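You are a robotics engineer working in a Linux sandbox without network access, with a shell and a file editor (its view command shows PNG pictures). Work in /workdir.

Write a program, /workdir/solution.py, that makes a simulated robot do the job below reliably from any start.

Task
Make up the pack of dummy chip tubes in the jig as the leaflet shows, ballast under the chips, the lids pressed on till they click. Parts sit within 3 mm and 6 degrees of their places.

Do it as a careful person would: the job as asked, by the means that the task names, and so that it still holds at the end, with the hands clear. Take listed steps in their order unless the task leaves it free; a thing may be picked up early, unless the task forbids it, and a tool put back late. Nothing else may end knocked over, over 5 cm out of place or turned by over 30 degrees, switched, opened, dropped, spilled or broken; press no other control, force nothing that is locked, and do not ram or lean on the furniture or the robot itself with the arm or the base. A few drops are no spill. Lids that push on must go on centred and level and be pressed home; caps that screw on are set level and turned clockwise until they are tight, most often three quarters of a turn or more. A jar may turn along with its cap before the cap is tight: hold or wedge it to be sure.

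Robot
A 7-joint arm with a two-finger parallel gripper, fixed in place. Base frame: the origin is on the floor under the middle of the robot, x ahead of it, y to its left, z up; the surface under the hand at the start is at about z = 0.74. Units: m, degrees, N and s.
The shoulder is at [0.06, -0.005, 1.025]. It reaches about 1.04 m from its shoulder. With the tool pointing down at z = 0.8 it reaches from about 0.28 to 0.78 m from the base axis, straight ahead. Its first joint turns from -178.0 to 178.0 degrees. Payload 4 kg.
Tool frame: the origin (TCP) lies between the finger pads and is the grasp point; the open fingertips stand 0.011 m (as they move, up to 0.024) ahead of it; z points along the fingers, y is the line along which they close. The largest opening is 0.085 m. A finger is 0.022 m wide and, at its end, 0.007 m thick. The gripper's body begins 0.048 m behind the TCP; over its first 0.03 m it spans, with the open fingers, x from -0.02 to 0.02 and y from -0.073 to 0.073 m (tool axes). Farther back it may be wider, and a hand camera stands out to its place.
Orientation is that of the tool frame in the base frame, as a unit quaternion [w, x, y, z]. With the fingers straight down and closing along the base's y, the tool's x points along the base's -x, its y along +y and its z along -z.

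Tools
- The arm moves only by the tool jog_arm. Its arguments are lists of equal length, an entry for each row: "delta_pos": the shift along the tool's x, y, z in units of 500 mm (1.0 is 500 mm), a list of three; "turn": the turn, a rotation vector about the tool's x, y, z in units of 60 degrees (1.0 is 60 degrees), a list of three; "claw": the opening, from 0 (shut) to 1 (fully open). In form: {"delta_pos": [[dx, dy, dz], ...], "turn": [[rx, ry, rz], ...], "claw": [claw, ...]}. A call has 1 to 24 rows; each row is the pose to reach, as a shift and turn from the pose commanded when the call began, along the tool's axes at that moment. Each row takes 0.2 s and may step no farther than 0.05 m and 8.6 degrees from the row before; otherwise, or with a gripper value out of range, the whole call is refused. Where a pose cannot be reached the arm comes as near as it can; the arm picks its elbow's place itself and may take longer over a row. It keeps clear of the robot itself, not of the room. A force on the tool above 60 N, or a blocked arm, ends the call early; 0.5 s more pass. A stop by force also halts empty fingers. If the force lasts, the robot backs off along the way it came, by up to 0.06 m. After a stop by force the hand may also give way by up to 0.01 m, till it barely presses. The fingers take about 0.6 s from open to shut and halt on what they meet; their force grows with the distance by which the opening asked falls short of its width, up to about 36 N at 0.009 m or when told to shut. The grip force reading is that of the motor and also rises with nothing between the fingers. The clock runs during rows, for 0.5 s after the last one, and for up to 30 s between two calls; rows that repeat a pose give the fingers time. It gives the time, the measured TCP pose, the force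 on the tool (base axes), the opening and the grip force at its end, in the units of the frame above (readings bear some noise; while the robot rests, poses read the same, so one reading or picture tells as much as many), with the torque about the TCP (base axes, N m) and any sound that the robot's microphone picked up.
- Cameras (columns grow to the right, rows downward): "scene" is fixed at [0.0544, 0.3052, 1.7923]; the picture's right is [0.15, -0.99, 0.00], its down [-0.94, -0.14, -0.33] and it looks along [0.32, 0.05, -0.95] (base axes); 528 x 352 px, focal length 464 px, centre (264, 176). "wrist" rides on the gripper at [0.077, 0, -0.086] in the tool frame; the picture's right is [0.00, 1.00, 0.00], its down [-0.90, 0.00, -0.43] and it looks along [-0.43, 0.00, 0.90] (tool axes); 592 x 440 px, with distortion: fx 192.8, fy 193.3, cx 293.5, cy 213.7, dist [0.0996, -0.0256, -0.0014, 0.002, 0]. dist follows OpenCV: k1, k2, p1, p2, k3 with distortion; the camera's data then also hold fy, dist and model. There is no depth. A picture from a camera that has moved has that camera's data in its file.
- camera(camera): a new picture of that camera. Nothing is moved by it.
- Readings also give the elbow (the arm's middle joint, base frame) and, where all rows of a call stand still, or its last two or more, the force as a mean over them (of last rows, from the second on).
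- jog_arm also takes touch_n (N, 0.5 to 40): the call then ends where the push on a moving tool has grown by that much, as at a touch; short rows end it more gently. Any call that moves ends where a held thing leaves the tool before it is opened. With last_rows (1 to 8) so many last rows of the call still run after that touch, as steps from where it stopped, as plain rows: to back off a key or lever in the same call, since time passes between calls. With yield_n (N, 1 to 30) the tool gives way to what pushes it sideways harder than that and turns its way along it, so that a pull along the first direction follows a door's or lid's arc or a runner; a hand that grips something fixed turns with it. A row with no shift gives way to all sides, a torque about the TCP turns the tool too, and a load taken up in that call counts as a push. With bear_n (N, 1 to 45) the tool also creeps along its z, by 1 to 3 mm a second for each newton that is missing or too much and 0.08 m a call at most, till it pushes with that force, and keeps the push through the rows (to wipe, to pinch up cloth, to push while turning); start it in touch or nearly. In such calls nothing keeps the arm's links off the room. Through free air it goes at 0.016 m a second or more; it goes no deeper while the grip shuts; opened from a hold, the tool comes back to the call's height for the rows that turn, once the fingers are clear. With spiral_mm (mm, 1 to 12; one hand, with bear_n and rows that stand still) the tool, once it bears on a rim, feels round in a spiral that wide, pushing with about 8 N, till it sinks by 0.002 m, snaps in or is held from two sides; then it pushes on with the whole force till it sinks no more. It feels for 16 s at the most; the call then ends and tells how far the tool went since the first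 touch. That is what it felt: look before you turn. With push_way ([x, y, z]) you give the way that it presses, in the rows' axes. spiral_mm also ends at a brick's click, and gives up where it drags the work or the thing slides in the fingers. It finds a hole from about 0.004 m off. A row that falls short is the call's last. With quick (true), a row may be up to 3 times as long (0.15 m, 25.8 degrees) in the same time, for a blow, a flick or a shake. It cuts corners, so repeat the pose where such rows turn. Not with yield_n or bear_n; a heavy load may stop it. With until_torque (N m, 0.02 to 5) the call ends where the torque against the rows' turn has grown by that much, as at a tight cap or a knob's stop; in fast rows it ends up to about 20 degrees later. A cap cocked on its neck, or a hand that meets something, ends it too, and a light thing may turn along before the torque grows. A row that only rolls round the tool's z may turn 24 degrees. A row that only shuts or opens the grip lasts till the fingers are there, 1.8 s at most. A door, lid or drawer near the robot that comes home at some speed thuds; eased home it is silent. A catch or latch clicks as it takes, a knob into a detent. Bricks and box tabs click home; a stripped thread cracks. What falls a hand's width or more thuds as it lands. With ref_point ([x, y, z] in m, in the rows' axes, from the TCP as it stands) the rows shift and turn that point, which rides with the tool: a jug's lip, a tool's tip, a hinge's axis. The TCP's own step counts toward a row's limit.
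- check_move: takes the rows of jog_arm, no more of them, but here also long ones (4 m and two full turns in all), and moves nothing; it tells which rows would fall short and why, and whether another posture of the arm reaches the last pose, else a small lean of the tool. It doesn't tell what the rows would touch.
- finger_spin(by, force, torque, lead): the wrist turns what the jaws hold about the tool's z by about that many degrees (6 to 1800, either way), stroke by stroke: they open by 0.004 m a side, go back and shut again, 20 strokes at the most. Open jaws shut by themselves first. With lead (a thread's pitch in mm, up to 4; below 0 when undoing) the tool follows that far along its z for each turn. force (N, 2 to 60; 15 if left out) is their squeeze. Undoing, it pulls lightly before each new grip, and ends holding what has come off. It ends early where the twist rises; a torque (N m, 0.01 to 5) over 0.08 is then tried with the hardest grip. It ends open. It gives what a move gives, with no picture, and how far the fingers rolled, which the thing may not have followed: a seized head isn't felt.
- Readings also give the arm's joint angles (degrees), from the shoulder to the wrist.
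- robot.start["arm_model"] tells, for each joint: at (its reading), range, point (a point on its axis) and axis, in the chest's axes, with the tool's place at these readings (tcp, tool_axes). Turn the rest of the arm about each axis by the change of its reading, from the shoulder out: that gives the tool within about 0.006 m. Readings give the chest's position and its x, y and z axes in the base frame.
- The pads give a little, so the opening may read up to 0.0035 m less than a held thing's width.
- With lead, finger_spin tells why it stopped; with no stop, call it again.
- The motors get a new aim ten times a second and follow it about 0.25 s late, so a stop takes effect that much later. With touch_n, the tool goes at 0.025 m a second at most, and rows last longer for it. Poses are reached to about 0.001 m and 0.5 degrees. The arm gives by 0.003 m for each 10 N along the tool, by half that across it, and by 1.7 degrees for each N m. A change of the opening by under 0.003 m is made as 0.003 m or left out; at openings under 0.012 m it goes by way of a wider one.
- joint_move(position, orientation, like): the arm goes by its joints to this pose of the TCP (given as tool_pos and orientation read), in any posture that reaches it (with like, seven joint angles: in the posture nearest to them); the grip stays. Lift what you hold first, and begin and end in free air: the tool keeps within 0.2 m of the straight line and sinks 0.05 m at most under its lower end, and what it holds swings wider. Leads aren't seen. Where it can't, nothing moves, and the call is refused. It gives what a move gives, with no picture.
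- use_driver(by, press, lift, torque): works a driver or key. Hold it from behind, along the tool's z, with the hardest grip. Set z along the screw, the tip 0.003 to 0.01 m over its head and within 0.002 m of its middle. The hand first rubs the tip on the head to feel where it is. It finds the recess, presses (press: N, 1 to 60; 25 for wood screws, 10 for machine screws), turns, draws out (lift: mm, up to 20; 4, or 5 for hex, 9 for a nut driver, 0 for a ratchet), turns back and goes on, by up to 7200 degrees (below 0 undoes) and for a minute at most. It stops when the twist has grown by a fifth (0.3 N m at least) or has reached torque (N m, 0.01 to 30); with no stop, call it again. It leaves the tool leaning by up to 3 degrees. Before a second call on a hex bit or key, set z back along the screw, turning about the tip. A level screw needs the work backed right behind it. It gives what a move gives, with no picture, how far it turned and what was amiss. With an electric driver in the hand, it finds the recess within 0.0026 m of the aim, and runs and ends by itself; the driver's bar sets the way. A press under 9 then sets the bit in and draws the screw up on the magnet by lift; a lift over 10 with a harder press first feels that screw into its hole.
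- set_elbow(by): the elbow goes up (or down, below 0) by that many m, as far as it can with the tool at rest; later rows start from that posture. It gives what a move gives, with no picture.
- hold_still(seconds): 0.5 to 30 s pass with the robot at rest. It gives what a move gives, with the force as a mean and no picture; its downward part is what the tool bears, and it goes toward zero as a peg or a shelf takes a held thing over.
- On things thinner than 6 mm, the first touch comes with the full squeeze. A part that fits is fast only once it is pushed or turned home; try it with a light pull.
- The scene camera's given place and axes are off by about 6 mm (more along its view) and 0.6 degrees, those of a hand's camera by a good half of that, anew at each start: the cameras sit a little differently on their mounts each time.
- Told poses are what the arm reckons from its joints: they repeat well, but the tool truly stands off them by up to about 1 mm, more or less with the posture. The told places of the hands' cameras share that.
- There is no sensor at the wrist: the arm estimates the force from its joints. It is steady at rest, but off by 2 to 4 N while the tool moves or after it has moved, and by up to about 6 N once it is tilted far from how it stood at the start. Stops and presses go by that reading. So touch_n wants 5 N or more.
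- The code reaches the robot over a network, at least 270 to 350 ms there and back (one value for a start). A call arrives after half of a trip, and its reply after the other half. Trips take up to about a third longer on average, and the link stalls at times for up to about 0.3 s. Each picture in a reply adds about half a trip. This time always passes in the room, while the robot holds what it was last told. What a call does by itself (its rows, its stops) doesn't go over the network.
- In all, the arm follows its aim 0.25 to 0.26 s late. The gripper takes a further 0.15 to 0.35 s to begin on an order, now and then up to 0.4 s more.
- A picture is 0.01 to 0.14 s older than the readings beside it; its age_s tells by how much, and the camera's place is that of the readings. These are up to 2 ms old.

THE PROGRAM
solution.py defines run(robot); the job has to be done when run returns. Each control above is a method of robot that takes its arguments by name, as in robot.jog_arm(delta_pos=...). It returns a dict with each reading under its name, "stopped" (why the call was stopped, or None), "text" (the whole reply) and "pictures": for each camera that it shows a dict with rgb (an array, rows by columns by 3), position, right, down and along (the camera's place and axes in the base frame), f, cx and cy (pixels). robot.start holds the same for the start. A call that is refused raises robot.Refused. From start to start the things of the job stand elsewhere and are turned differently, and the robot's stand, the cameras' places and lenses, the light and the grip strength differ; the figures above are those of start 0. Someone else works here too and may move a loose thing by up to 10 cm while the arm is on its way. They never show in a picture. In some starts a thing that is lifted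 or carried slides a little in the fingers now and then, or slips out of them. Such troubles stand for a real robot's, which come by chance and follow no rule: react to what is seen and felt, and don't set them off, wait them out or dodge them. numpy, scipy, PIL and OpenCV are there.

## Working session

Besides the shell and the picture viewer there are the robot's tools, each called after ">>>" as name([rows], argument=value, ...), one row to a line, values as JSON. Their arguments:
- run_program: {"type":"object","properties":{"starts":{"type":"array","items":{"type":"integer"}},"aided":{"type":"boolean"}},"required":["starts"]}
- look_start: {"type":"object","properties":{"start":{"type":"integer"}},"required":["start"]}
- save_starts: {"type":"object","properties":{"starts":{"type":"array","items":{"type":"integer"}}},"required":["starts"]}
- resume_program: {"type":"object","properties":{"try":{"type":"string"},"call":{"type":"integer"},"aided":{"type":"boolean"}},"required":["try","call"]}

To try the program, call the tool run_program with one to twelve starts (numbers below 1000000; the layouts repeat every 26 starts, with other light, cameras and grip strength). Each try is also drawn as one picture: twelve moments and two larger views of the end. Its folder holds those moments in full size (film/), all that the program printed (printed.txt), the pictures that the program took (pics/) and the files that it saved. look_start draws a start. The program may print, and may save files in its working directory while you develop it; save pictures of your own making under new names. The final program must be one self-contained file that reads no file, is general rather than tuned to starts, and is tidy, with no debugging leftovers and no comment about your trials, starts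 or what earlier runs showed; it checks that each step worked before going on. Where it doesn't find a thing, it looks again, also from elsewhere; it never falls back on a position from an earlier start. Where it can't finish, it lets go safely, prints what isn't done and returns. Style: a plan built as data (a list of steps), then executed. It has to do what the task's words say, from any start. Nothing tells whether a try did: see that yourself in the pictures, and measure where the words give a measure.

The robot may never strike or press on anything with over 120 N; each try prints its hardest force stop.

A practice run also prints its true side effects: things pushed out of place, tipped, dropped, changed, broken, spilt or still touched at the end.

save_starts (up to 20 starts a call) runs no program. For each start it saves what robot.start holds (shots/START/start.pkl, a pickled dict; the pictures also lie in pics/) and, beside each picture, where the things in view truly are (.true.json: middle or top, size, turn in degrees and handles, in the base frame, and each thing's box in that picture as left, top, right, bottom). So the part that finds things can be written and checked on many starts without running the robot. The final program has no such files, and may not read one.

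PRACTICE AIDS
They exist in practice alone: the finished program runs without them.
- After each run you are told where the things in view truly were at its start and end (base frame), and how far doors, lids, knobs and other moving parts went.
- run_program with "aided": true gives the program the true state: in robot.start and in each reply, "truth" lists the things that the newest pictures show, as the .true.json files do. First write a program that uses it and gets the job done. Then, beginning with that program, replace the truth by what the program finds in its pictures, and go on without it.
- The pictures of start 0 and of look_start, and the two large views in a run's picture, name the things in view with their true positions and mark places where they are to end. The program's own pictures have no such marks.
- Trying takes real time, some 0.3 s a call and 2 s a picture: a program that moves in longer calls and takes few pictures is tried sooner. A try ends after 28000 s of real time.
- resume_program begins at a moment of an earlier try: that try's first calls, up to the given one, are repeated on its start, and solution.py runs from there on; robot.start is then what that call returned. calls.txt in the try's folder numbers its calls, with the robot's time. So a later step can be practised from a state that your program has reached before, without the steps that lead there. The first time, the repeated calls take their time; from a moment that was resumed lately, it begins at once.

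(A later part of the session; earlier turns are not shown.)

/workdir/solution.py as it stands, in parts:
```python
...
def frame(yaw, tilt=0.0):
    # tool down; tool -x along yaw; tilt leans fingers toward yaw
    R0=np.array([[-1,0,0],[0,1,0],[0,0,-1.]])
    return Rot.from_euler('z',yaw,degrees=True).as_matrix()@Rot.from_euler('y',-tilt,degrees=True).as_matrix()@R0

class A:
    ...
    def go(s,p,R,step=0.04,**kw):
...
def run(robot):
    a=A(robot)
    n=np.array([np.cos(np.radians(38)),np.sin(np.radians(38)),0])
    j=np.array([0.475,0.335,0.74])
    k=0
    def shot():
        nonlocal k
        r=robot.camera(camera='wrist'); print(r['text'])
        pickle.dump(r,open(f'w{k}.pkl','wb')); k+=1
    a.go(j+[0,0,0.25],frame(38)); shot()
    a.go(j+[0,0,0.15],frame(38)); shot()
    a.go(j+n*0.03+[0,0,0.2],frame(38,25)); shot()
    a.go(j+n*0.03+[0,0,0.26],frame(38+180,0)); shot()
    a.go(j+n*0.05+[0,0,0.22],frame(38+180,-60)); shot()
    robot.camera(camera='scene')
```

View /workdir/tmp/a.png

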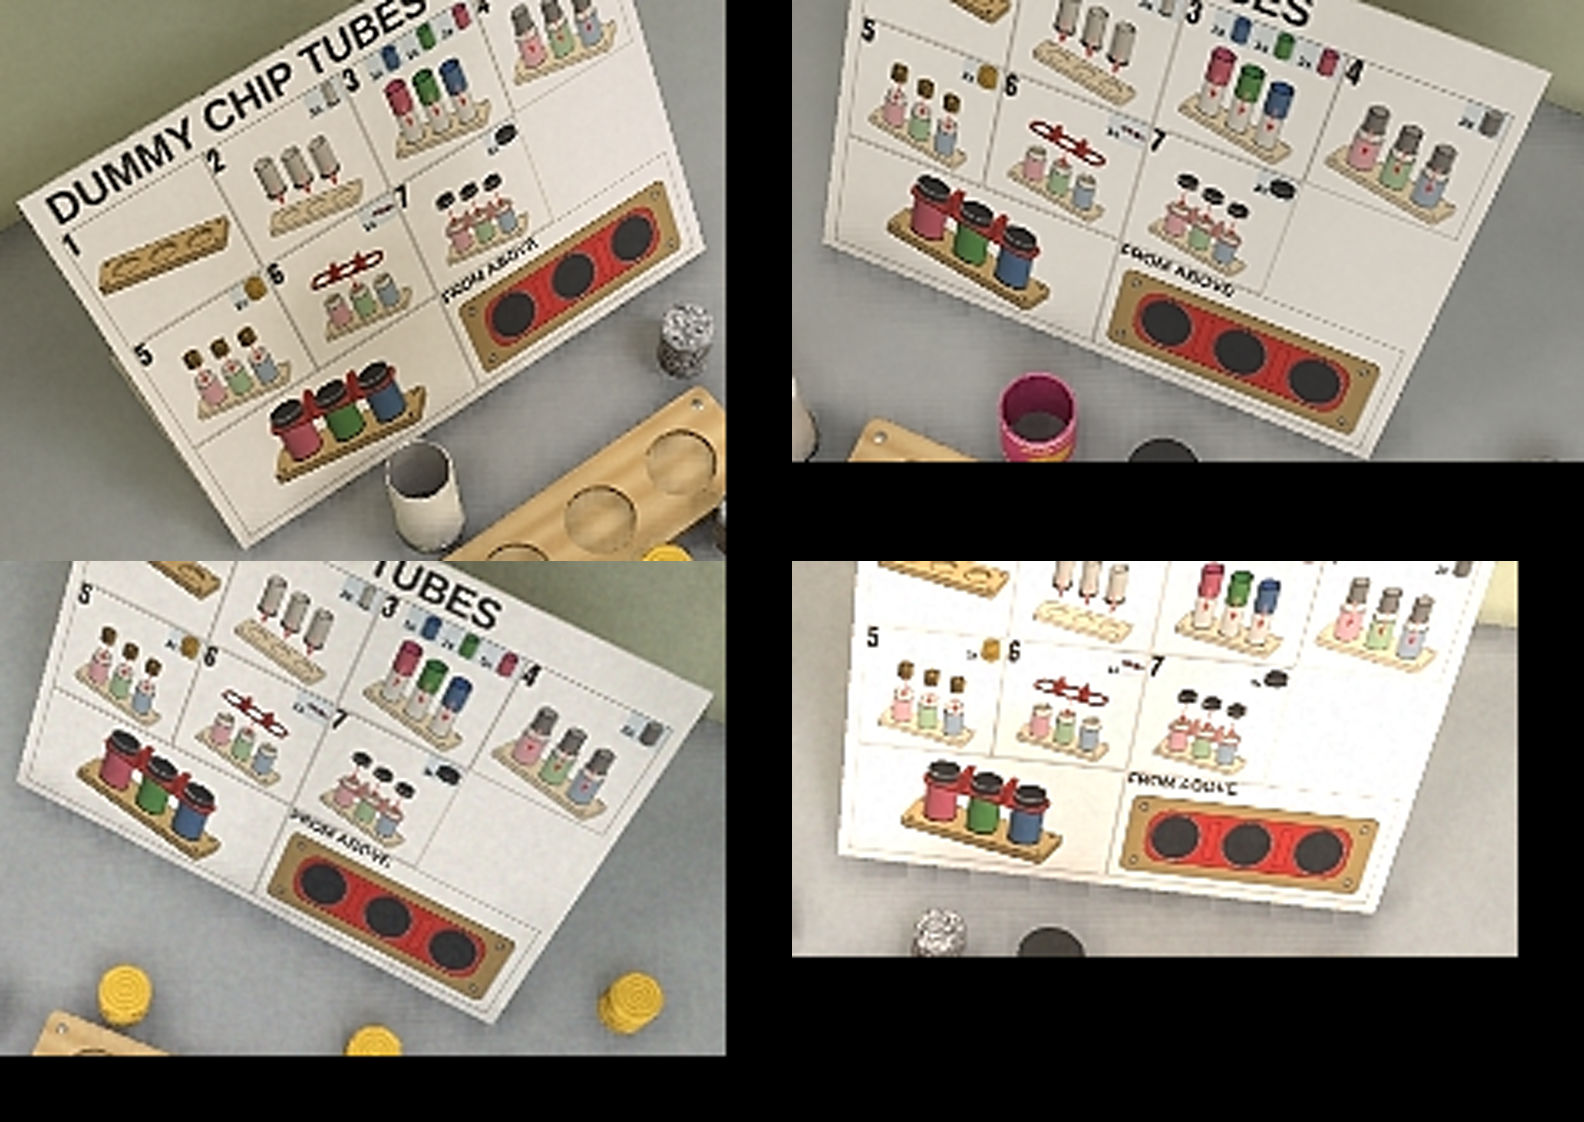

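```bash
cd /workdir; python3 - <<'E'
s=open('solution.py').read()
i=s.index("    a.go(j+[0,0,0.25]")
s=s[:i]+'''    a.go(j+[0,0,0.25],frame(38)); shot()
    a.go(j+[0,0,0.13],frame(38)); shot()
    a.go(j+n*0.07+[0,0,0.16],frame(38,45)); shot()
    a.go(j+n*0.07+[0,0,0.26],frame(38,55)); shot()
    a.go([0.3,0.45,0.95],frame(58,0)); shot()
    a.go([0.29,0.44,0.87],frame(58,0)); shot()
    a.go([0.27,0.45,0.87],frame(100,45)); shot()
    a.go([0.41,0.167,0.9],frame(60,0)); shot()
    a.go([0.41,0.167,0.81],frame(60,0)); shot()
    a.go([0.6,0.03,0.9],frame(0,0));
    a.go([0.67,-0.034,0.79],frame(0,0)); shot()
    a.go([0.6,0.03,0.9],frame(0,0));
    robot.camera(camera='scene')
'''
open('solution.py','w').write(s)
E
```

```text
(no output)
```

>>> run_program(starts=[0], aided=true)

```text
start 0: the program ran to its end; ended at 33 s after 23 calls; force stops 0; side effects: none; picture: runs/004_start0/film.png
truly, at the start (base frame, m): plain tube middle [0.233, 0.667, 0.787], turned 154.0 degrees; pink sleeve middle [0.19, 0.388, 0.774], turned 117.0 degrees; ballast weight middle [0.597, 0.308, 0.765], turned 108.0 degrees; fake chip stack middle [0.412, 0.3, 0.758], turned 131.0 degrees; plain tube middle [0.437, 0.474, 0.787], turned 173.0 degrees; green sleeve middle [0.199, 0.539, 0.774], turned -156.0 degrees; ballast weight middle [0.675, 0.088, 0.765], turned 56.0 degrees; fake chip stack middle [0.632, 0.187, 0.758], turned 93.0 degrees; plain tube middle [0.242, 0.464, 0.787], turned -124.0 degrees; blue sleeve middle [0.291, 0.366, 0.774], turned -95.0 degrees; ballast weight middle [0.458, 0.25, 0.765], turned 138.0 degrees; fake chip stack middle [0.593, 0.069, 0.758], turned -115.0 degrees; tube carrier middle [0.409, 0.167, 0.754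], turned 150.0 degrees; tube lid middle [0.668, -0.034, 0.748], turned -162.0 degrees; tube lid middle [0.82, 0.219, 0.748], turned -61.0 degrees; tube lid middle [0.742, 0.134, 0.748], turned -154.0 degrees
truly, at the end (base frame, m): plain tube middle [0.233, 0.667, 0.787], turned 154.0 degrees; pink sleeve middle [0.19, 0.388, 0.774], turned 117.0 degrees; ballast weight middle [0.597, 0.308, 0.765], turned 108.0 degrees; fake chip stack middle [0.412, 0.3, 0.758], turned 131.0 degrees; plain tube middle [0.437, 0.474, 0.787], turned 173.0 degrees; green sleeve middle [0.199, 0.539, 0.774], turned -156.0 degrees; ballast weight middle [0.675, 0.088, 0.765], turned 56.0 degrees; fake chip stack middle [0.632, 0.187, 0.758], turned 93.0 degrees; plain tube middle [0.242, 0.464, 0.787], turned -124.0 degrees; blue sleeve middle [0.291, 0.366, 0.774], turned -95.0 degrees; ballast weight middle [0.458, 0.25, 0.765], turned 138.0 degrees; fake chip stack middle [0.593, 0.069, 0.758], turned -115.0 degrees; tube carrier middle [0.409, 0.167, 0.754], turned 150.0 degrees; tube lid middle [0.668, -0.034, 0.748], turned -162.0 degrees; tube lid middle [0.82, 0.219, 0.748], turned -61.0 degrees; tube lid middle [0.742, 0.134, 0.748], turned -154.0 degrees
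[-15.5, 52.3, -66.1, 114.6, 59.7, 56.8, 158.7]
elbow: [0.3749, -0.0969, 1.2861]
joints allow a turn about the tool's z of: [360.0, -20.0]
chest position: [-0.0, 0.0002, 1.0247]
chest axes: [[1.0, 0.0, 0.0], [0.0, 1.0, 0.0], [0.0, 0.0, 1.0]] ['stopped', 'text', 'time_s', 'tool_pos', 'orientation', 'wrist_force', 'moment', 'opening', 'gripper_force', 'joint angles', 'elbow', "joints allow a turn about the tool's z of", 'chest position', 'chest axes', 'truth', 'pictures'] []
taken
time_s: 28.5
tool_pos: [0.6001, 0.0298, 0.9004]
orientation: [-0.001, 0.001, 1.0, 0.003]
wrist_force: [-0.9, -0.2, -1.8]
moment: [-0.02, 0.0, -0.07]
opening: 0.0851
gripper_force: 0.2
joint angles: [-24.8, 51.1, -56.8, 77.5, 42.4, 73.7, 146.4]
elbow: [0.351, -0.1431, 1.293]
joints allow a turn about the tool's z of: [360.0, -40.0]
chest position: [-0.0, 0.0002, 1.0247]
chest axes: [[1.0, 0.0, 0.0], [0.0, 1.0, 0.0], [0.0, 0.0, 1.0]] ['stopped', 'text', 'time_s', 'tool_pos', 'orientation', 'wrist_force', 'moment', 'opening', 'gripper_force', 'joint angles', 'elbow', "joints allow a turn about the tool's z of", 'chest position', 'chest axes', 'truth', 'pictures'] []
time_s: 30.2
tool_pos: [0.6709, -0.0341, 0.7891]
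orientation: [-0.001, 0.0, 1.0, 0.003]
wrist_force: [0.8, 2.2, -0.6]
moment: [-0.41, 0.33, -0.16]
opening: 0.0851
gripper_force: 0.1
joint angles: [-24.5, 65.9, -52.0, 65.5, 49.6, 69.9, 155.0]
elbow: [0.404, -0.166, 1.2009]
joints allow a turn about the tool's z of: [360.0, -20.0]
chest position: [-0.0, 0.0002, 1.0247]
chest axes: [[1.0, 0.0, 0.0], [0.0, 1.0, 0.0], [0.0, 0.0, 1.0]] ['stopped', 'text', 'time_s', 'tool_pos', 'orientation', 'wrist_force', 'moment', 'opening', 'gripper_force', 'joint angles', 'elbow', "joints allow a turn about the tool's z of", 'chest position', 'chest axes', 'truth', 'pictures'] []
taken
time_s: 32.5
tool_pos: [0.5991, 0.0301, 0.9002]
orientation: [0.002, 0.0, 1.0, 0.0]
wrist_force: [1.7, -0.1, -1.0]
moment: [-0.04, 0.08, -0.02]
opening: 0.0851
gripper_force: 0.1
joint angles: [-24.8, 50.8, -56.8, 78.1, 42.7, 73.3, 146.1]
elbow: [0.3491, -0.1429, 1.2951]
joints allow a turn about the tool's z of: [360.0, -40.0]
chest position: [-0.0, 0.0002, 1.0247]
chest axes: [[1.0, 0.0, 0.0], [0.0, 1.0, 0.0], [0.0, 0.0, 1.0]] ['stopped', 'text', 'time_s', 'tool_pos', 'orientation', 'wrist_force', 'moment', 'opening', 'gripper_force', 'joint angles', 'elbow', "joints allow a turn about the tool's z of", 'chest position', 'chest axes', 'truth', 'pictures'] []
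```

```bash
cd /workdir; ls runs/004_start0 runs/004_start0/*/; cat runs/004_start0/calls.txt | cut -c1-200 | head -8; grep -E "tool_pos|orientation|joint angles|stop|short" runs/004_start0/printed.txt | cut -c1-100 | paste - - - | head -30
cat > tmp/g.py <<'E'
import sys, cv2, numpy as np
out=sys.argv[1]; cols=int(sys.argv[2]); sc=float(sys.argv[3])
ims=[cv2.imread(f) for f in sys.argv[4:]]
for im,f in zip(ims,sys.argv[4:]): cv2.putText(im,f.split('/')[-1][:-4],(3,14),0,0.45,(0,0,255),1)
h=max(i.shape[0] for i in ims); w=max(i.shape[1] for i in ims)
ims=[cv2.copyMakeBorder(i,0,h-i.shape[0],0,w-i.shape[1],0) for i in ims]
while len(ims)%cols: ims.append(ims[0]*0)
im=np.vstack([np.hstack(ims[i:i+cols]) for i in range(0,len(ims),cols)])
cv2.imwrite(out,cv2.resize(im,None,fx=sc,fy=sc,interpolation=cv2.INTER_CUBIC if sc>1 else cv2.INTER_AREA))
E
python3 tmp/g.py tmp/a.png 3 1 runs/004_start0/pics/*wrist.png
```

```text
runs/004_start0:
calls.txt
film
film.png
pics
printed.txt
solution.py
w0.pkl
w1.pkl
w2.pkl
w3.pkl
w4.pkl
w5.pkl
w6.pkl
w7.pkl
w8.pkl
w9.pkl

runs/004_start0/film/:
00_0s.png
01_7s.png
02_7s.png
03_14s.png
04_19s.png
05_19s.png
06_25s.png
07_25s.png
08_31s.png
09_33s.png
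10_33s.png
11_33s.png

runs/004_start0/pics/:
000_scene.json
000_scene.png
000_wrist.json
000_wrist.png
002_wrist.json
002_wrist.png
004_wrist.json
004_wrist.png
007_wrist.json
007_wrist.png
009_wrist.json
009_wrist.png
012_wrist.json
012_wrist.png
014_wrist.json
014_wrist.png
017_wrist.json
017_wrist.png
019_wrist.json
019_wrist.png
022_wrist.json
022_wrist.png
025_wrist.json
025_wrist.png
028_scene.json
028_scene.png
1 1.8 s jog_arm
2 2.2 s camera
3 3.8 s jog_arm
4 4.2 s camera
5 7.5 s jog_arm
6 7.8 s camera
7 9.6 s jog_arm
8 10.0 s camera
tool_pos: [0.4752, 0.335, 0.9892]	orientation: [-0.002, -0.328, 0.945, -0.001]	joint angles: [17.3, 39.6, -42.5, 70.0, 25.8, 80.1, 160.9]
chest axes: [[1.0, 0.0, 0.0], [0.0, 1.0, 0.0], [0.0, 0.0, 1.0]] ['stopped', 'text', 'time_s', 'tool_	tool_pos: [0.4749, 0.3355, 0.8698]	orientation: [-0.002, -0.326, 0.945, -0.001]
joint angles: [17.5, 46.3, -39.4, 81.6, 30.8, 63.3, 155.9]	chest axes: [[1.0, 0.0, 0.0], [0.0, 1.0, 0.0], [0.0, 0.0, 1.0]] ['stopped', 'text', 'time_s', 'tool_	tool_pos: [0.5305, 0.3778, 0.8999]
orientation: [0.362, -0.3, 0.874, 0.125]	joint angles: [64.5, 34.5, 35.8, 117.6, 50.5, -21.6, 120.4]	chest axes: [[1.0, 0.0, 0.0], [0.0, 1.0, 0.0], [0.0, 0.0, 1.0]] ['stopped', 'text', 'time_s', 'tool_
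tool_pos: [0.5303, 0.3776, 0.9999]	orientation: [0.438, -0.289, 0.838, 0.149]	joint angles: [72.7, 24.6, 44.4, 120.7, 43.9, -22.2, 128.2]
chest axes: [[1.0, 0.0, 0.0], [0.0, 1.0, 0.0], [0.0, 0.0, 1.0]] ['stopped', 'text', 'time_s', 'tool_	tool_pos: [0.3003, 0.4496, 0.9502]	orientation: [0.001, -0.484, 0.875, 0.002]
joint angles: [34.2, 40.9, -50.6, 80.5, 31.9, 73.3, 151.0]	chest axes: [[1.0, 0.0, 0.0], [0.0, 1.0, 0.0], [0.0, 0.0, 1.0]] ['stopped', 'text', 'time_s', 'tool_	tool_pos: [0.2905, 0.4403, 0.8698]
orientation: [0.001, -0.483, 0.875, 0.002]	joint angles: [34.8, 44.9, -47.6, 90.1, 36.4, 61.3, 145.8]	chest axes: [[1.0, 0.0, 0.0], [0.0, 1.0, 0.0], [0.0, 0.0, 1.0]] ['stopped', 'text', 'time_s', 'tool_
tool_pos: [0.27, 0.4502, 0.8705]	orientation: [-0.246, 0.709, -0.593, -0.293]	joint angles: [14.6, 39.8, -40.2, 124.8, 74.9, -13.0, 161.0]
chest axes: [[1.0, 0.0, 0.0], [0.0, 1.0, 0.0], [0.0, 0.0, 1.0]] ['stopped', 'text', 'time_s', 'tool_	tool_pos: [0.4097, 0.1662, 0.9001]	orientation: [0.0, -0.502, 0.865, 0.002]
joint angles: [-21.2, 45.3, -76.6, 108.7, 48.2, 67.4, 166.9]	chest axes: [[1.0, 0.0, 0.0], [0.0, 1.0, 0.0], [0.0, 0.0, 1.0]] ['stopped', 'text', 'time_s', 'tool_	tool_pos: [0.4099, 0.1674, 0.8097]
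orientation: [0.0, -0.502, 0.865, 0.001]	joint angles: [-15.5, 52.3, -66.1, 114.6, 59.7, 56.8, 158.7]	chest axes: [[1.0, 0.0, 0.0], [0.0, 1.0, 0.0], [0.0, 0.0, 1.0]] ['stopped', 'text', 'time_s', 'tool_
tool_pos: [0.6001, 0.0298, 0.9004]	orientation: [-0.001, 0.001, 1.0, 0.003]	joint angles: [-24.8, 51.1, -56.8, 77.5, 42.4, 73.7, 146.4]
chest axes: [[1.0, 0.0, 0.0], [0.0, 1.0, 0.0], [0.0, 0.0, 1.0]] ['stopped', 'text', 'time_s', 'tool_	tool_pos: [0.6709, -0.0341, 0.7891]	orientation: [-0.001, 0.0, 1.0, 0.003]
joint angles: [-24.5, 65.9, -52.0, 65.5, 49.6, 69.9, 155.0]	chest axes: [[1.0, 0.0, 0.0], [0.0, 1.0, 0.0], [0.0, 0.0, 1.0]] ['stopped', 'text', 'time_s', 'tool_	tool_pos: [0.5991, 0.0301, 0.9002]
orientation: [0.002, 0.0, 1.0, 0.0]	joint angles: [-24.8, 50.8, -56.8, 78.1, 42.7, 73.3, 146.1]	chest axes: [[1.0, 0.0, 0.0], [0.0, 1.0, 0.0], [0.0, 0.0, 1.0]] ['stopped', 'text', 'time_s', 'tool_
```

View /workdir/tmp/a.png

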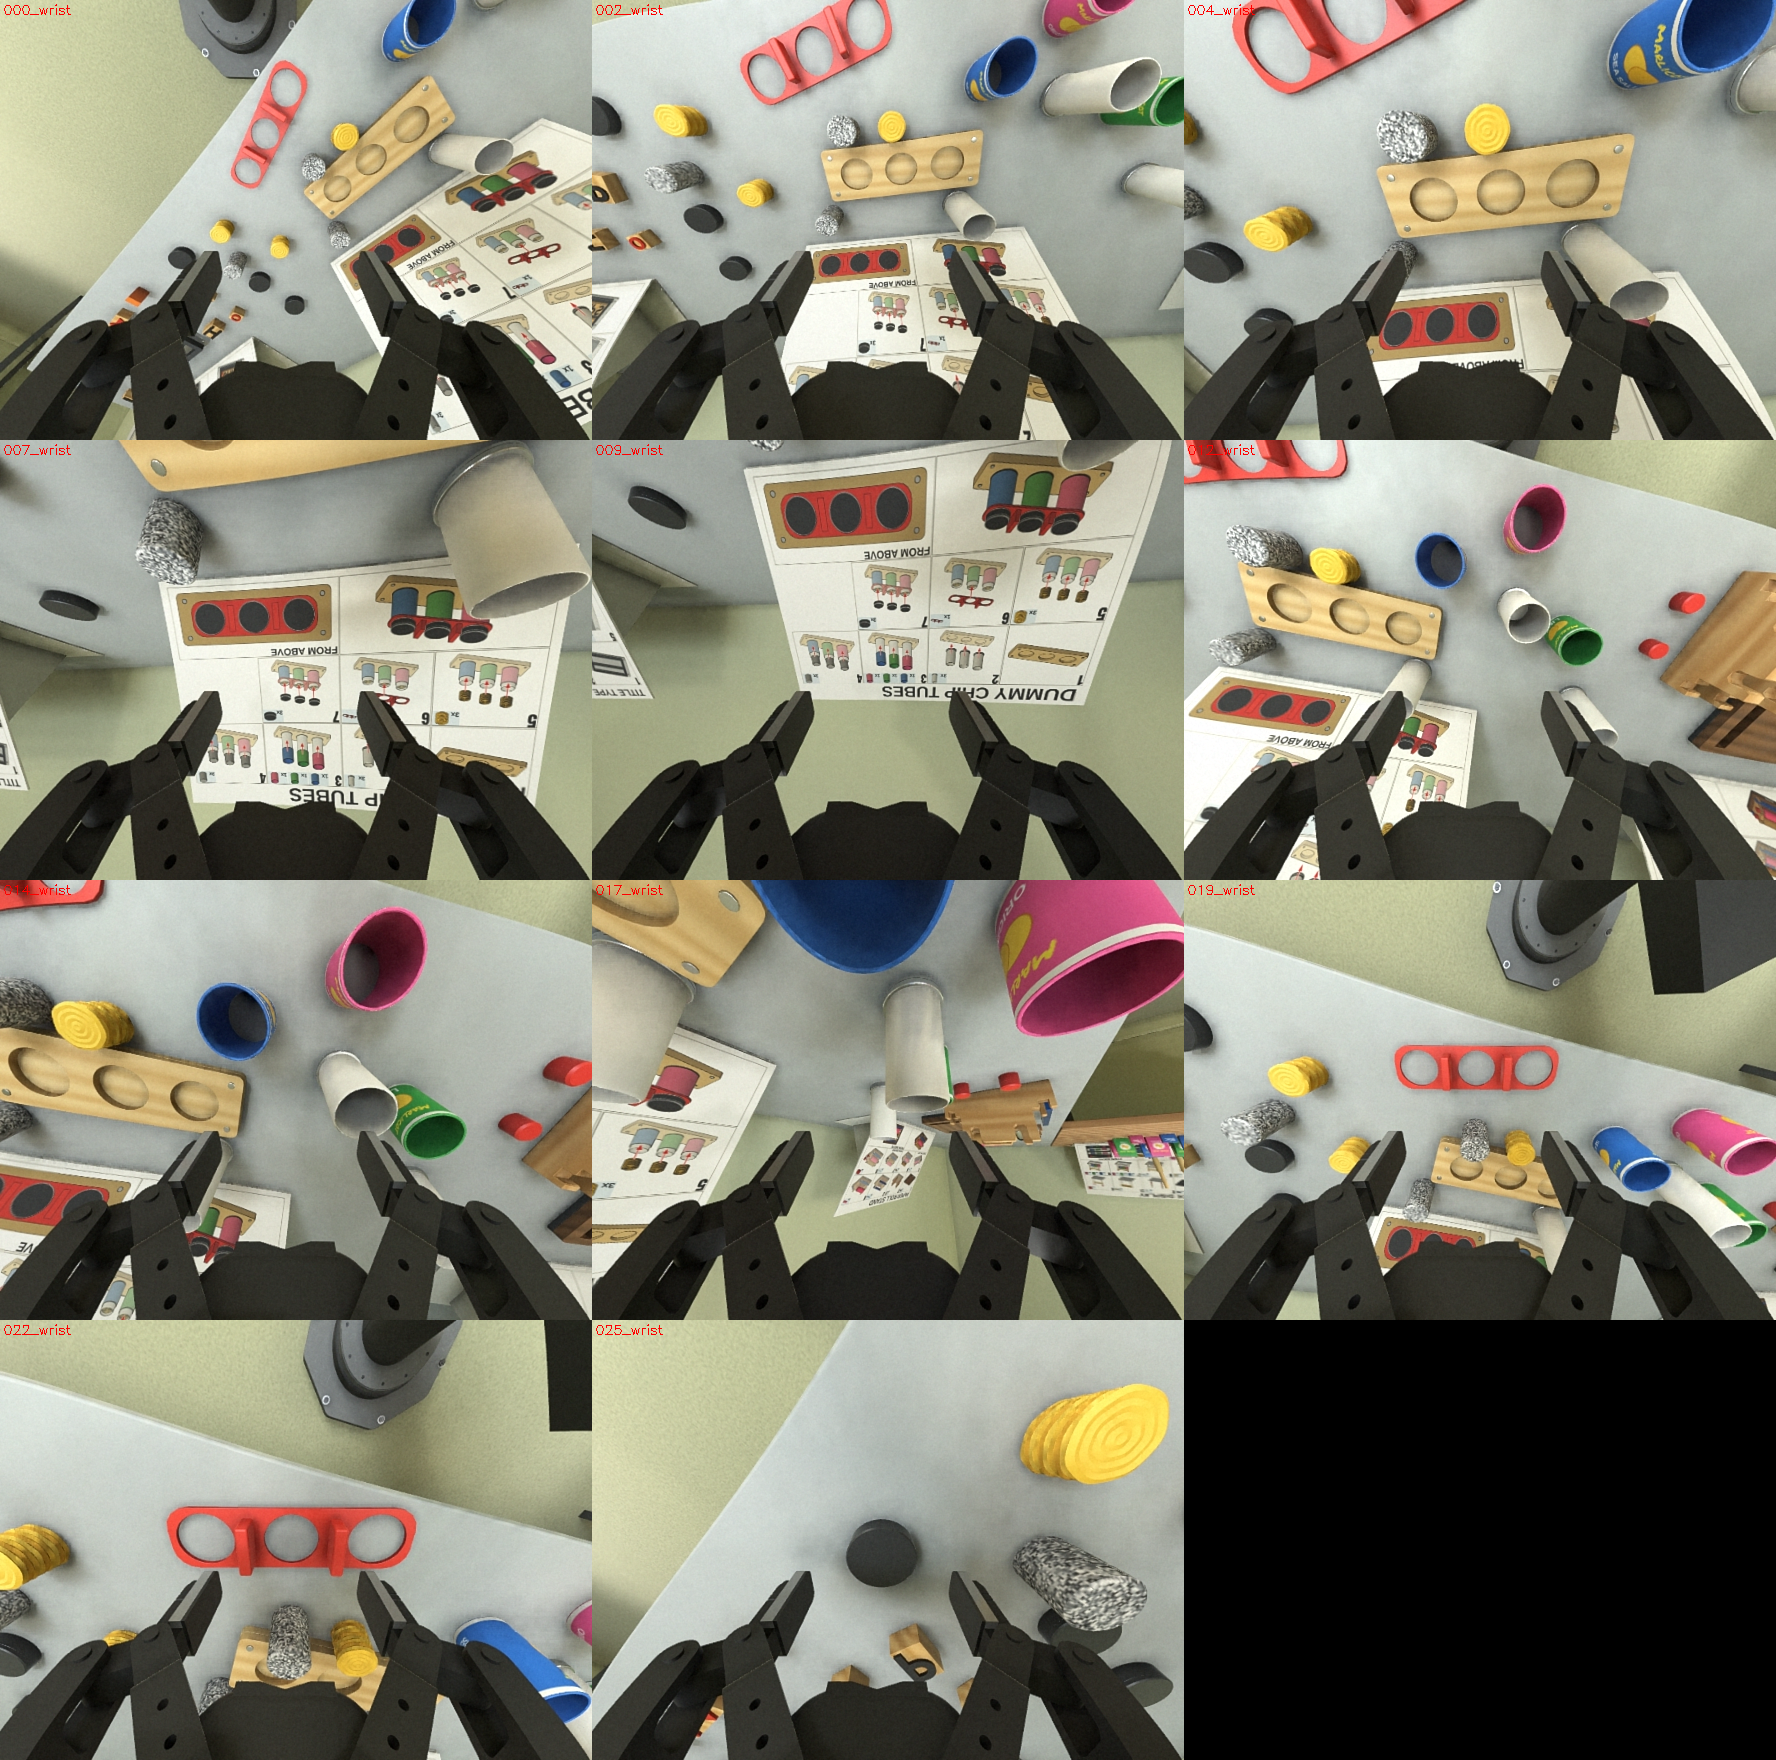

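```bash
cd /workdir; python3 - <<'E'
import cv2, numpy as np
a=cv2.imread('runs/004_start0/pics/009_wrist.png')[0:280,140:590][::-1,::-1]
cv2.imwrite('tmp/a.png',cv2.resize(a,None,fx=3.4,fy=3.4,interpolation=cv2.INTER_CUBIC))
E
```

```text
(no output)
```

View /workdir/tmp/a.png

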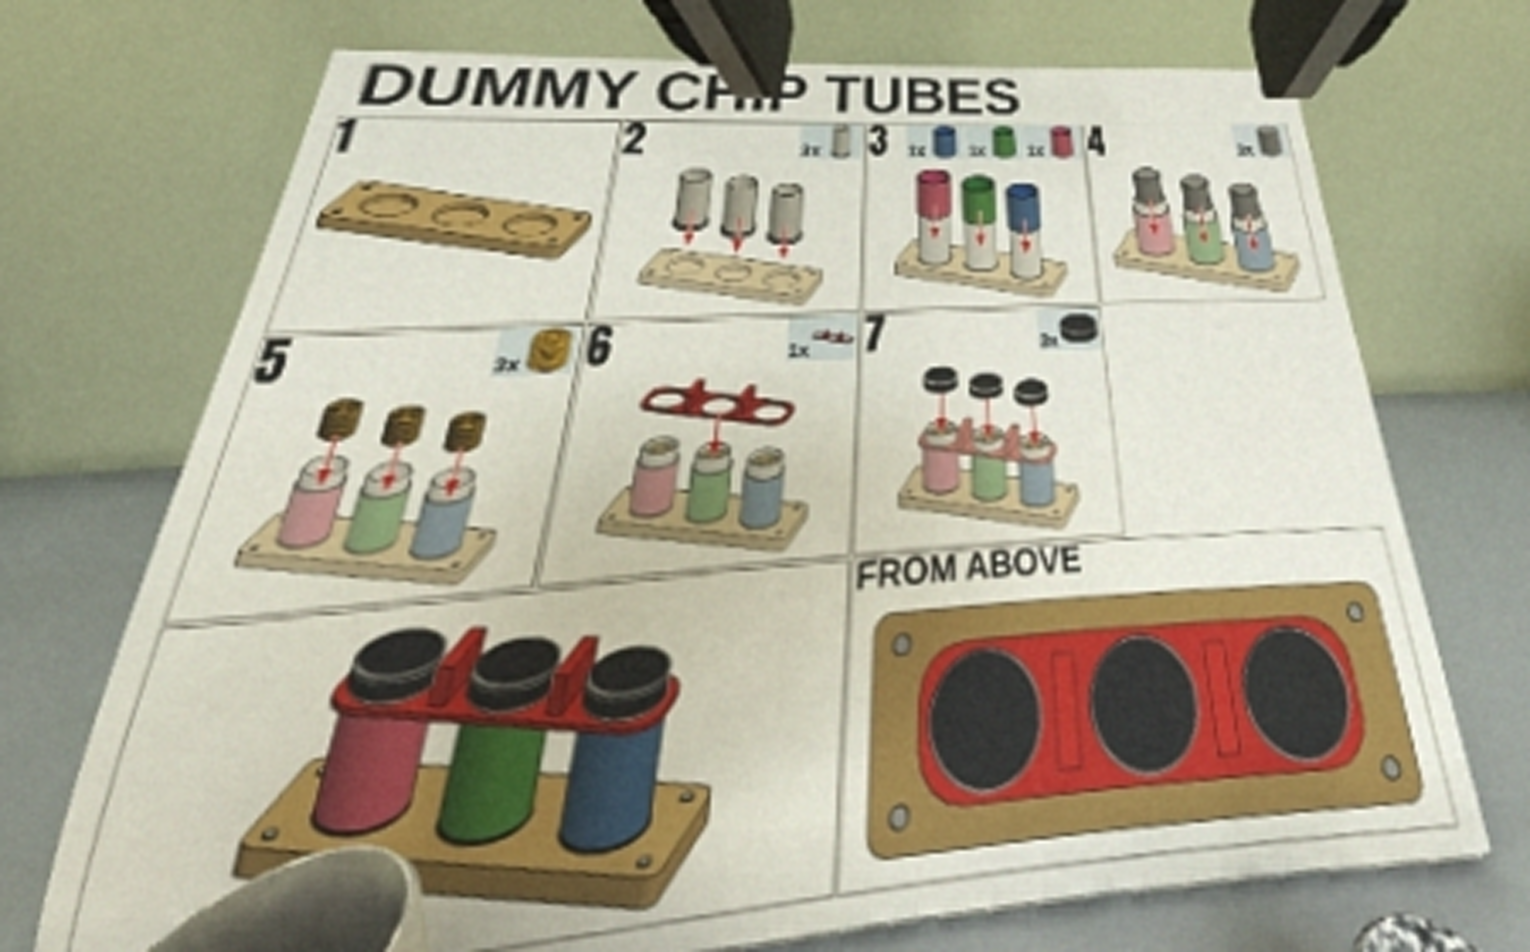

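View /workdir/runs/004_start0/film.png

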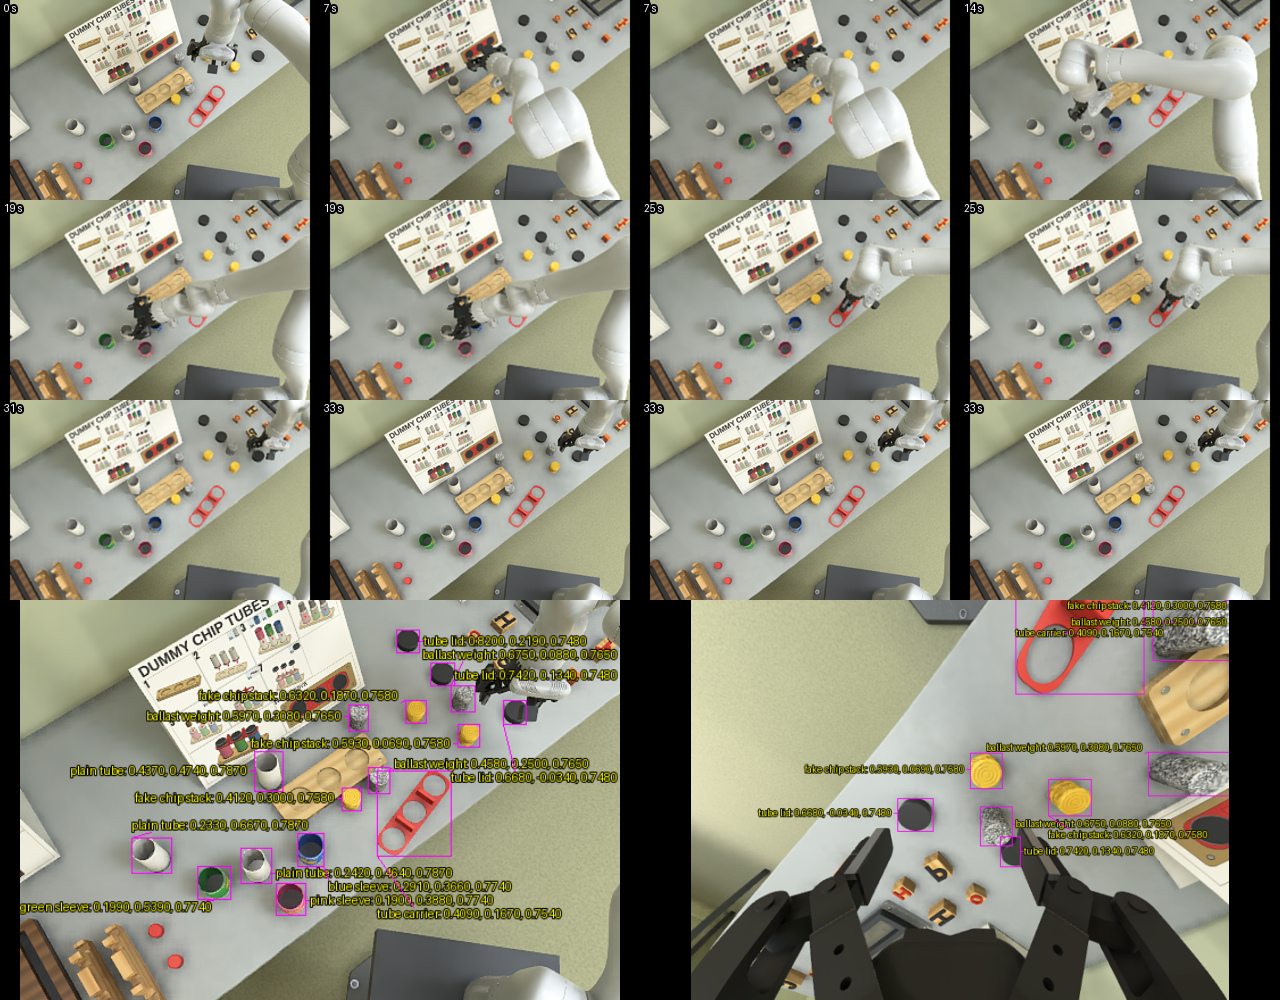

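```bash
cd /workdir; cat > tmp/geo.py <<'E'
import pickle, numpy as np, cv2
from scipy.spatial.transform import Rotation as Rot
def Rq(q): return Rot.from_quat([q[1],q[2],q[3],q[0]]).as_matrix()
def proj(c,P):
    Rc=np.array([c['right'],c['down'],c['along']]); q=(P-np.array(c['position']))@Rc.T
    x,y=q[...,0]/q[...,2],q[...,1]/q[...,2]
    if 'dist' in c:
        k1,k2,p1,p2,k3=c['dist']; r2=x*x+y*y; s=1+k1*r2+k2*r2*r2
        x,y=x*s+2*p1*x*y+p2*(r2+2*x*x), y*s+p1*(r2+2*y*y)+2*p2*x*y
    return np.stack([c['f']*x+c['cx'],c.get('fy',c['f'])*y+c['cy']],-1)
def rect(c,ctr,yaw,z,w,h,res):
    u,v=np.meshgrid(np.arange(-w,w,res),np.arange(-h,h,res))
    a=np.radians(yaw); ex=np.array([np.cos(a),np.sin(a),0]); ey=np.array([np.sin(a),-np.cos(a),0])
    P=np.array([ctr[0],ctr[1],z])+u[...,None]*ex+v[...,None]*ey
    m=proj(c,P).astype(np.float32)
    return cv2.remap(c['rgb'][:,:,::-1],m[...,0],m[...,1],cv2.INTER_CUBIC)
def grid(im,res,step=0.01):
    im=im.copy(); h,w=im.shape[:2]; n=step/res
    for i in range(-30,31):
        x=int(round(w/2+i*n)); y=int(round(h/2+i*n))
        if 0<=x<w: im[::4,x]=(255,0,0) if i%5 else (0,0,255)
        if 0<=y<h: im[y,::4]=(255,0,0) if i%5 else (0,0,255)
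    return im
E
python3 - <<'E'
import sys; sys.path.insert(0,'tmp')
from geo import *
W=[pickle.load(open(f'runs/004_start0/w{i}.pkl','rb')) for i in range(10)]
for w in W:
    c=w['pictures']['wrist']; R=Rq(w['orientation'])
    print((R.T@(c['position']-w['tool_pos'])).round(4),(np.array([c['right'],c['down'],c['along']])@R).round(4).tolist())
print(W[0]['truth'][:2] if isinstance(W[0]['truth'],list) else W[0]['truth'].keys())
C=[w['pictures']['wrist'] for w in W]
res=0.00025
a=grid(rect(C[1],(0.47,0.345),-45,0.755,0.15,0.06,res),res)
b=grid(rect(C[8],(0.409,0.167),-30,0.744,0.15,0.05,res),res)
c=grid(rect(C[8],(0.409,0.167),-30,0.768,0.15,0.05,res),res)
cv2.imwrite('tmp/a.png',np.vstack([a,b,c]))
E
```

```text
Traceback (most recent call last):
  File "<stdin>", line 5, in <module>
KeyError: 'orientation'
```

View /workdir/tmp/a.png

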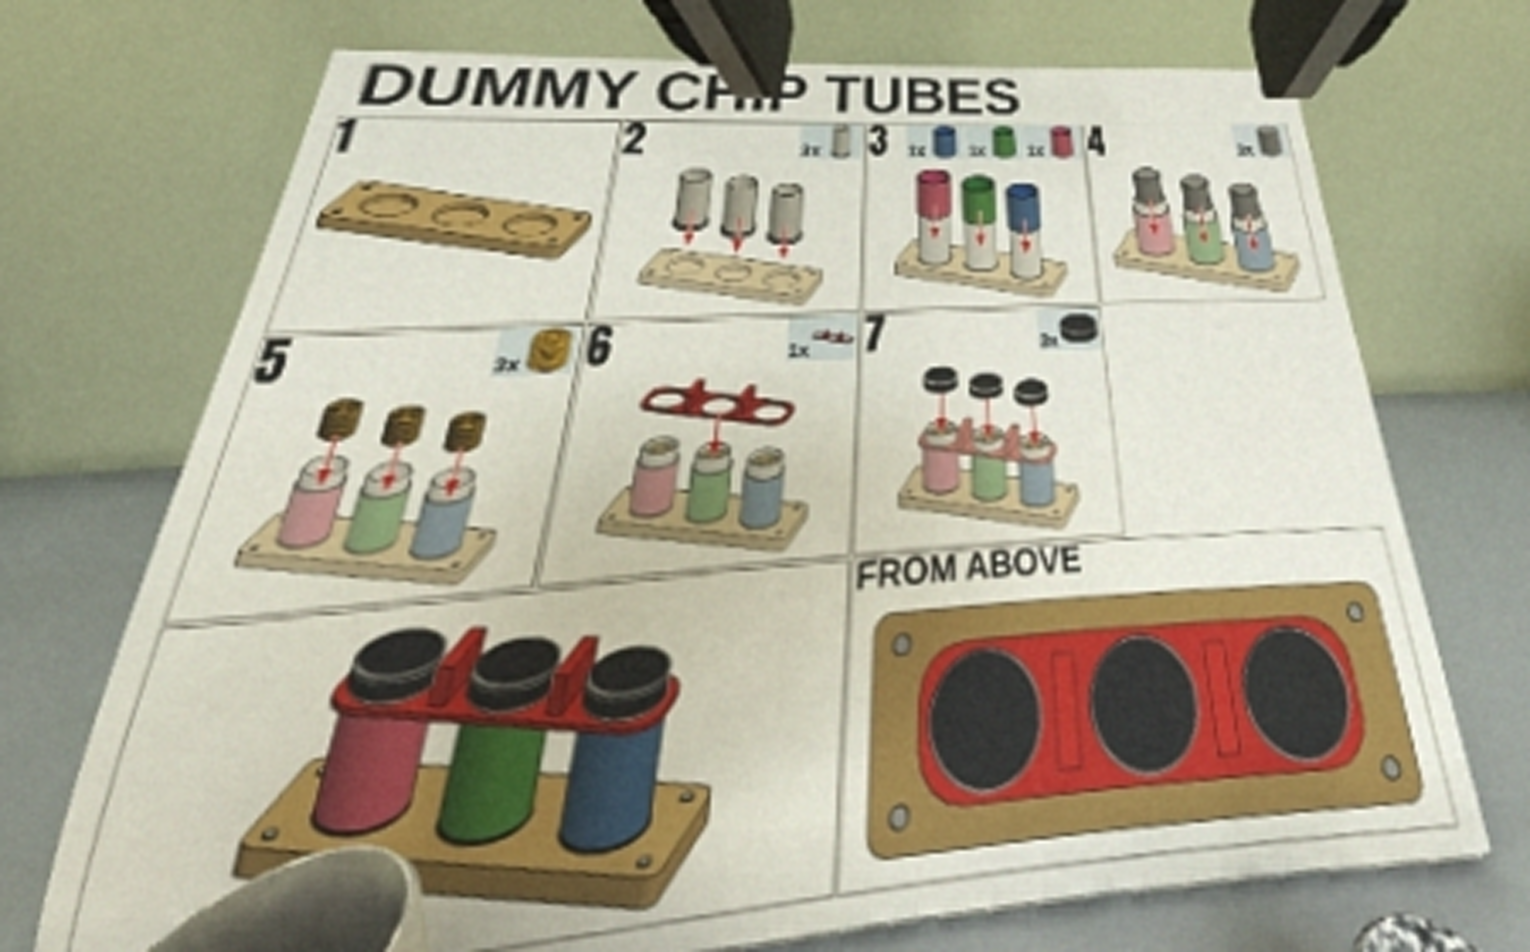

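```bash
cd /workdir; python3 - <<'E'
import sys; sys.path.insert(0,'tmp')
from geo import *
W=[pickle.load(open(f'runs/004_start0/w{i}.pkl','rb')) for i in range(10)]
print({k:v for k,v in W[0].items() if k not in('pictures','truth')}, {k:v for k,v in W[0]['pictures']['wrist'].items() if k!='rgb'})
print(W[0]['truth'][:2] if isinstance(W[0]['truth'],list) else W[0]['truth'].keys())
for s in range(0,40,4):
    w=pickle.load(open(f'shots/{s}/start.pkl','rb'))
    c=w['pictures']['wrist']; R=Rq(w['orientation'])
    print((R.T@(c['position']-w['tool_pos'])).round(4),(np.array([c['right'],c['down'],c['along']])@R).round(3).tolist(),c['f'],c['fy'],c['cx'],c['cy'],c['dist'])
C=[w['pictures']['wrist'] for w in W]
res=0.00025
a=grid(rect(C[1],(0.47,0.345),-45,0.755,0.15,0.06,res),res)
b=grid(rect(C[8],(0.409,0.167),-30,0.744,0.15,0.05,res),res)
c=grid(rect(C[8],(0.409,0.167),-30,0.768,0.15,0.05,res),res)
cv2.imwrite('tmp/a.png',np.vstack([a,b,c]))
E
```

```text
{'stopped': None, 'text': 'taken', 'taken': ''} {'position': array([0.4153, 0.2869, 1.0769]), 'right': array([-6.180e-01,  7.862e-01, -1.000e-04]), 'down': array([0.7106, 0.5587, 0.4276]), 'along': array([ 0.3363,  0.2642, -0.904 ]), 'f': 192.8, 'cx': 293.5, 'cy': 213.7, 'fy': 193.3, 'dist': array([ 0.0996, -0.0256, -0.0014,  0.002 ,  0.    ]), 'model': 'radial', 'age_s': 0.09}
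[{'name': 'plain tube', 'centre': [0.233, 0.667, 0.787], 'size': [0.051, 0.051, 0.095], 'yaw': 154.0, 'tilt': 0, 'foot_top_z': [0.74, 0.835]}, {'name': 'pink sleeve', 'centre': [0.19, 0.388, 0.774], 'size': [0.051, 0.051, 0.068], 'yaw': 117.0, 'tilt': 0, 'foot_top_z': [0.74, 0.808]}]
[ 0.0765 -0.0009 -0.087 ] [[0.001, 1.0, 0.001], [-0.902, 0.001, -0.431], [-0.431, -0.0, 0.902]] 192.8 193.3 293.5 213.7 [ 0.0996 -0.0256 -0.0014  0.002   0.    ]
[ 0.076   0.0007 -0.0871] [[0.001, 1.0, -0.001], [-0.902, 0.0, -0.432], [-0.432, 0.001, 0.902]] 192.8 193.3 293.5 213.7 [ 0.0996 -0.0256 -0.0014  0.002   0.    ]
[ 0.0772 -0.0003 -0.087 ] [[0.001, 1.0, 0.0], [-0.902, 0.001, -0.432], [-0.432, 0.0, 0.902]] 192.8 193.3 293.5 213.7 [ 0.0996 -0.0256 -0.0014  0.002   0.    ]
[ 0.0772  0.0002 -0.0867] [[0.001, 1.0, -0.001], [-0.902, 0.0, -0.431], [-0.431, 0.001, 0.902]] 192.8 193.3 293.5 213.7 [ 0.0996 -0.0256 -0.0014  0.002   0.    ]
[ 0.0773 -0.0001 -0.0868] [[-0.0, 1.0, 0.002], [-0.903, 0.0, -0.431], [-0.431, -0.002, 0.903]] 192.8 193.3 293.5 213.7 [ 0.0996 -0.0256 -0.0014  0.002   0.    ]
[ 0.0764 -0.0007 -0.0867] [[0.001, 1.0, 0.001], [-0.903, 0.001, -0.429], [-0.429, -0.0, 0.903]] 192.8 193.3 293.5 213.7 [ 0.0996 -0.0256 -0.0014  0.002   0.    ]
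[ 0.0772  0.0002 -0.0868] [[-0.0, 1.0, -0.001], [-0.903, -0.001, -0.429], [-0.429, 0.001, 0.903]] 192.8 193.3 293.5 213.7 [ 0.0996 -0.0256 -0.0014  0.002   0.    ]
[ 0.0776  0.0003 -0.0868] [[-0.002, 1.0, -0.001], [-0.902, -0.002, -0.431], [-0.431, 0.0, 0.902]] 192.8 193.3 293.5 213.7 [ 0.0996 -0.0256 -0.0014  0.002   0.    ]
[ 0.0762 -0.0009 -0.0871] [[0.003, 1.0, -0.0], [-0.903, 0.002, -0.43], [-0.43, 0.002, 0.903]] 192.8 193.3 293.5 213.7 [ 0.0996 -0.0256 -0.0014  0.002   0.    ]
[ 0.0773 -0.0008 -0.087 ] [[0.002, 1.0, -0.001], [-0.903, 0.001, -0.429], [-0.429, 0.002, 0.903]] 192.8 193.3 293.5 213.7 [ 0.0996 -0.0256 -0.0014  0.002   0.    ]
```

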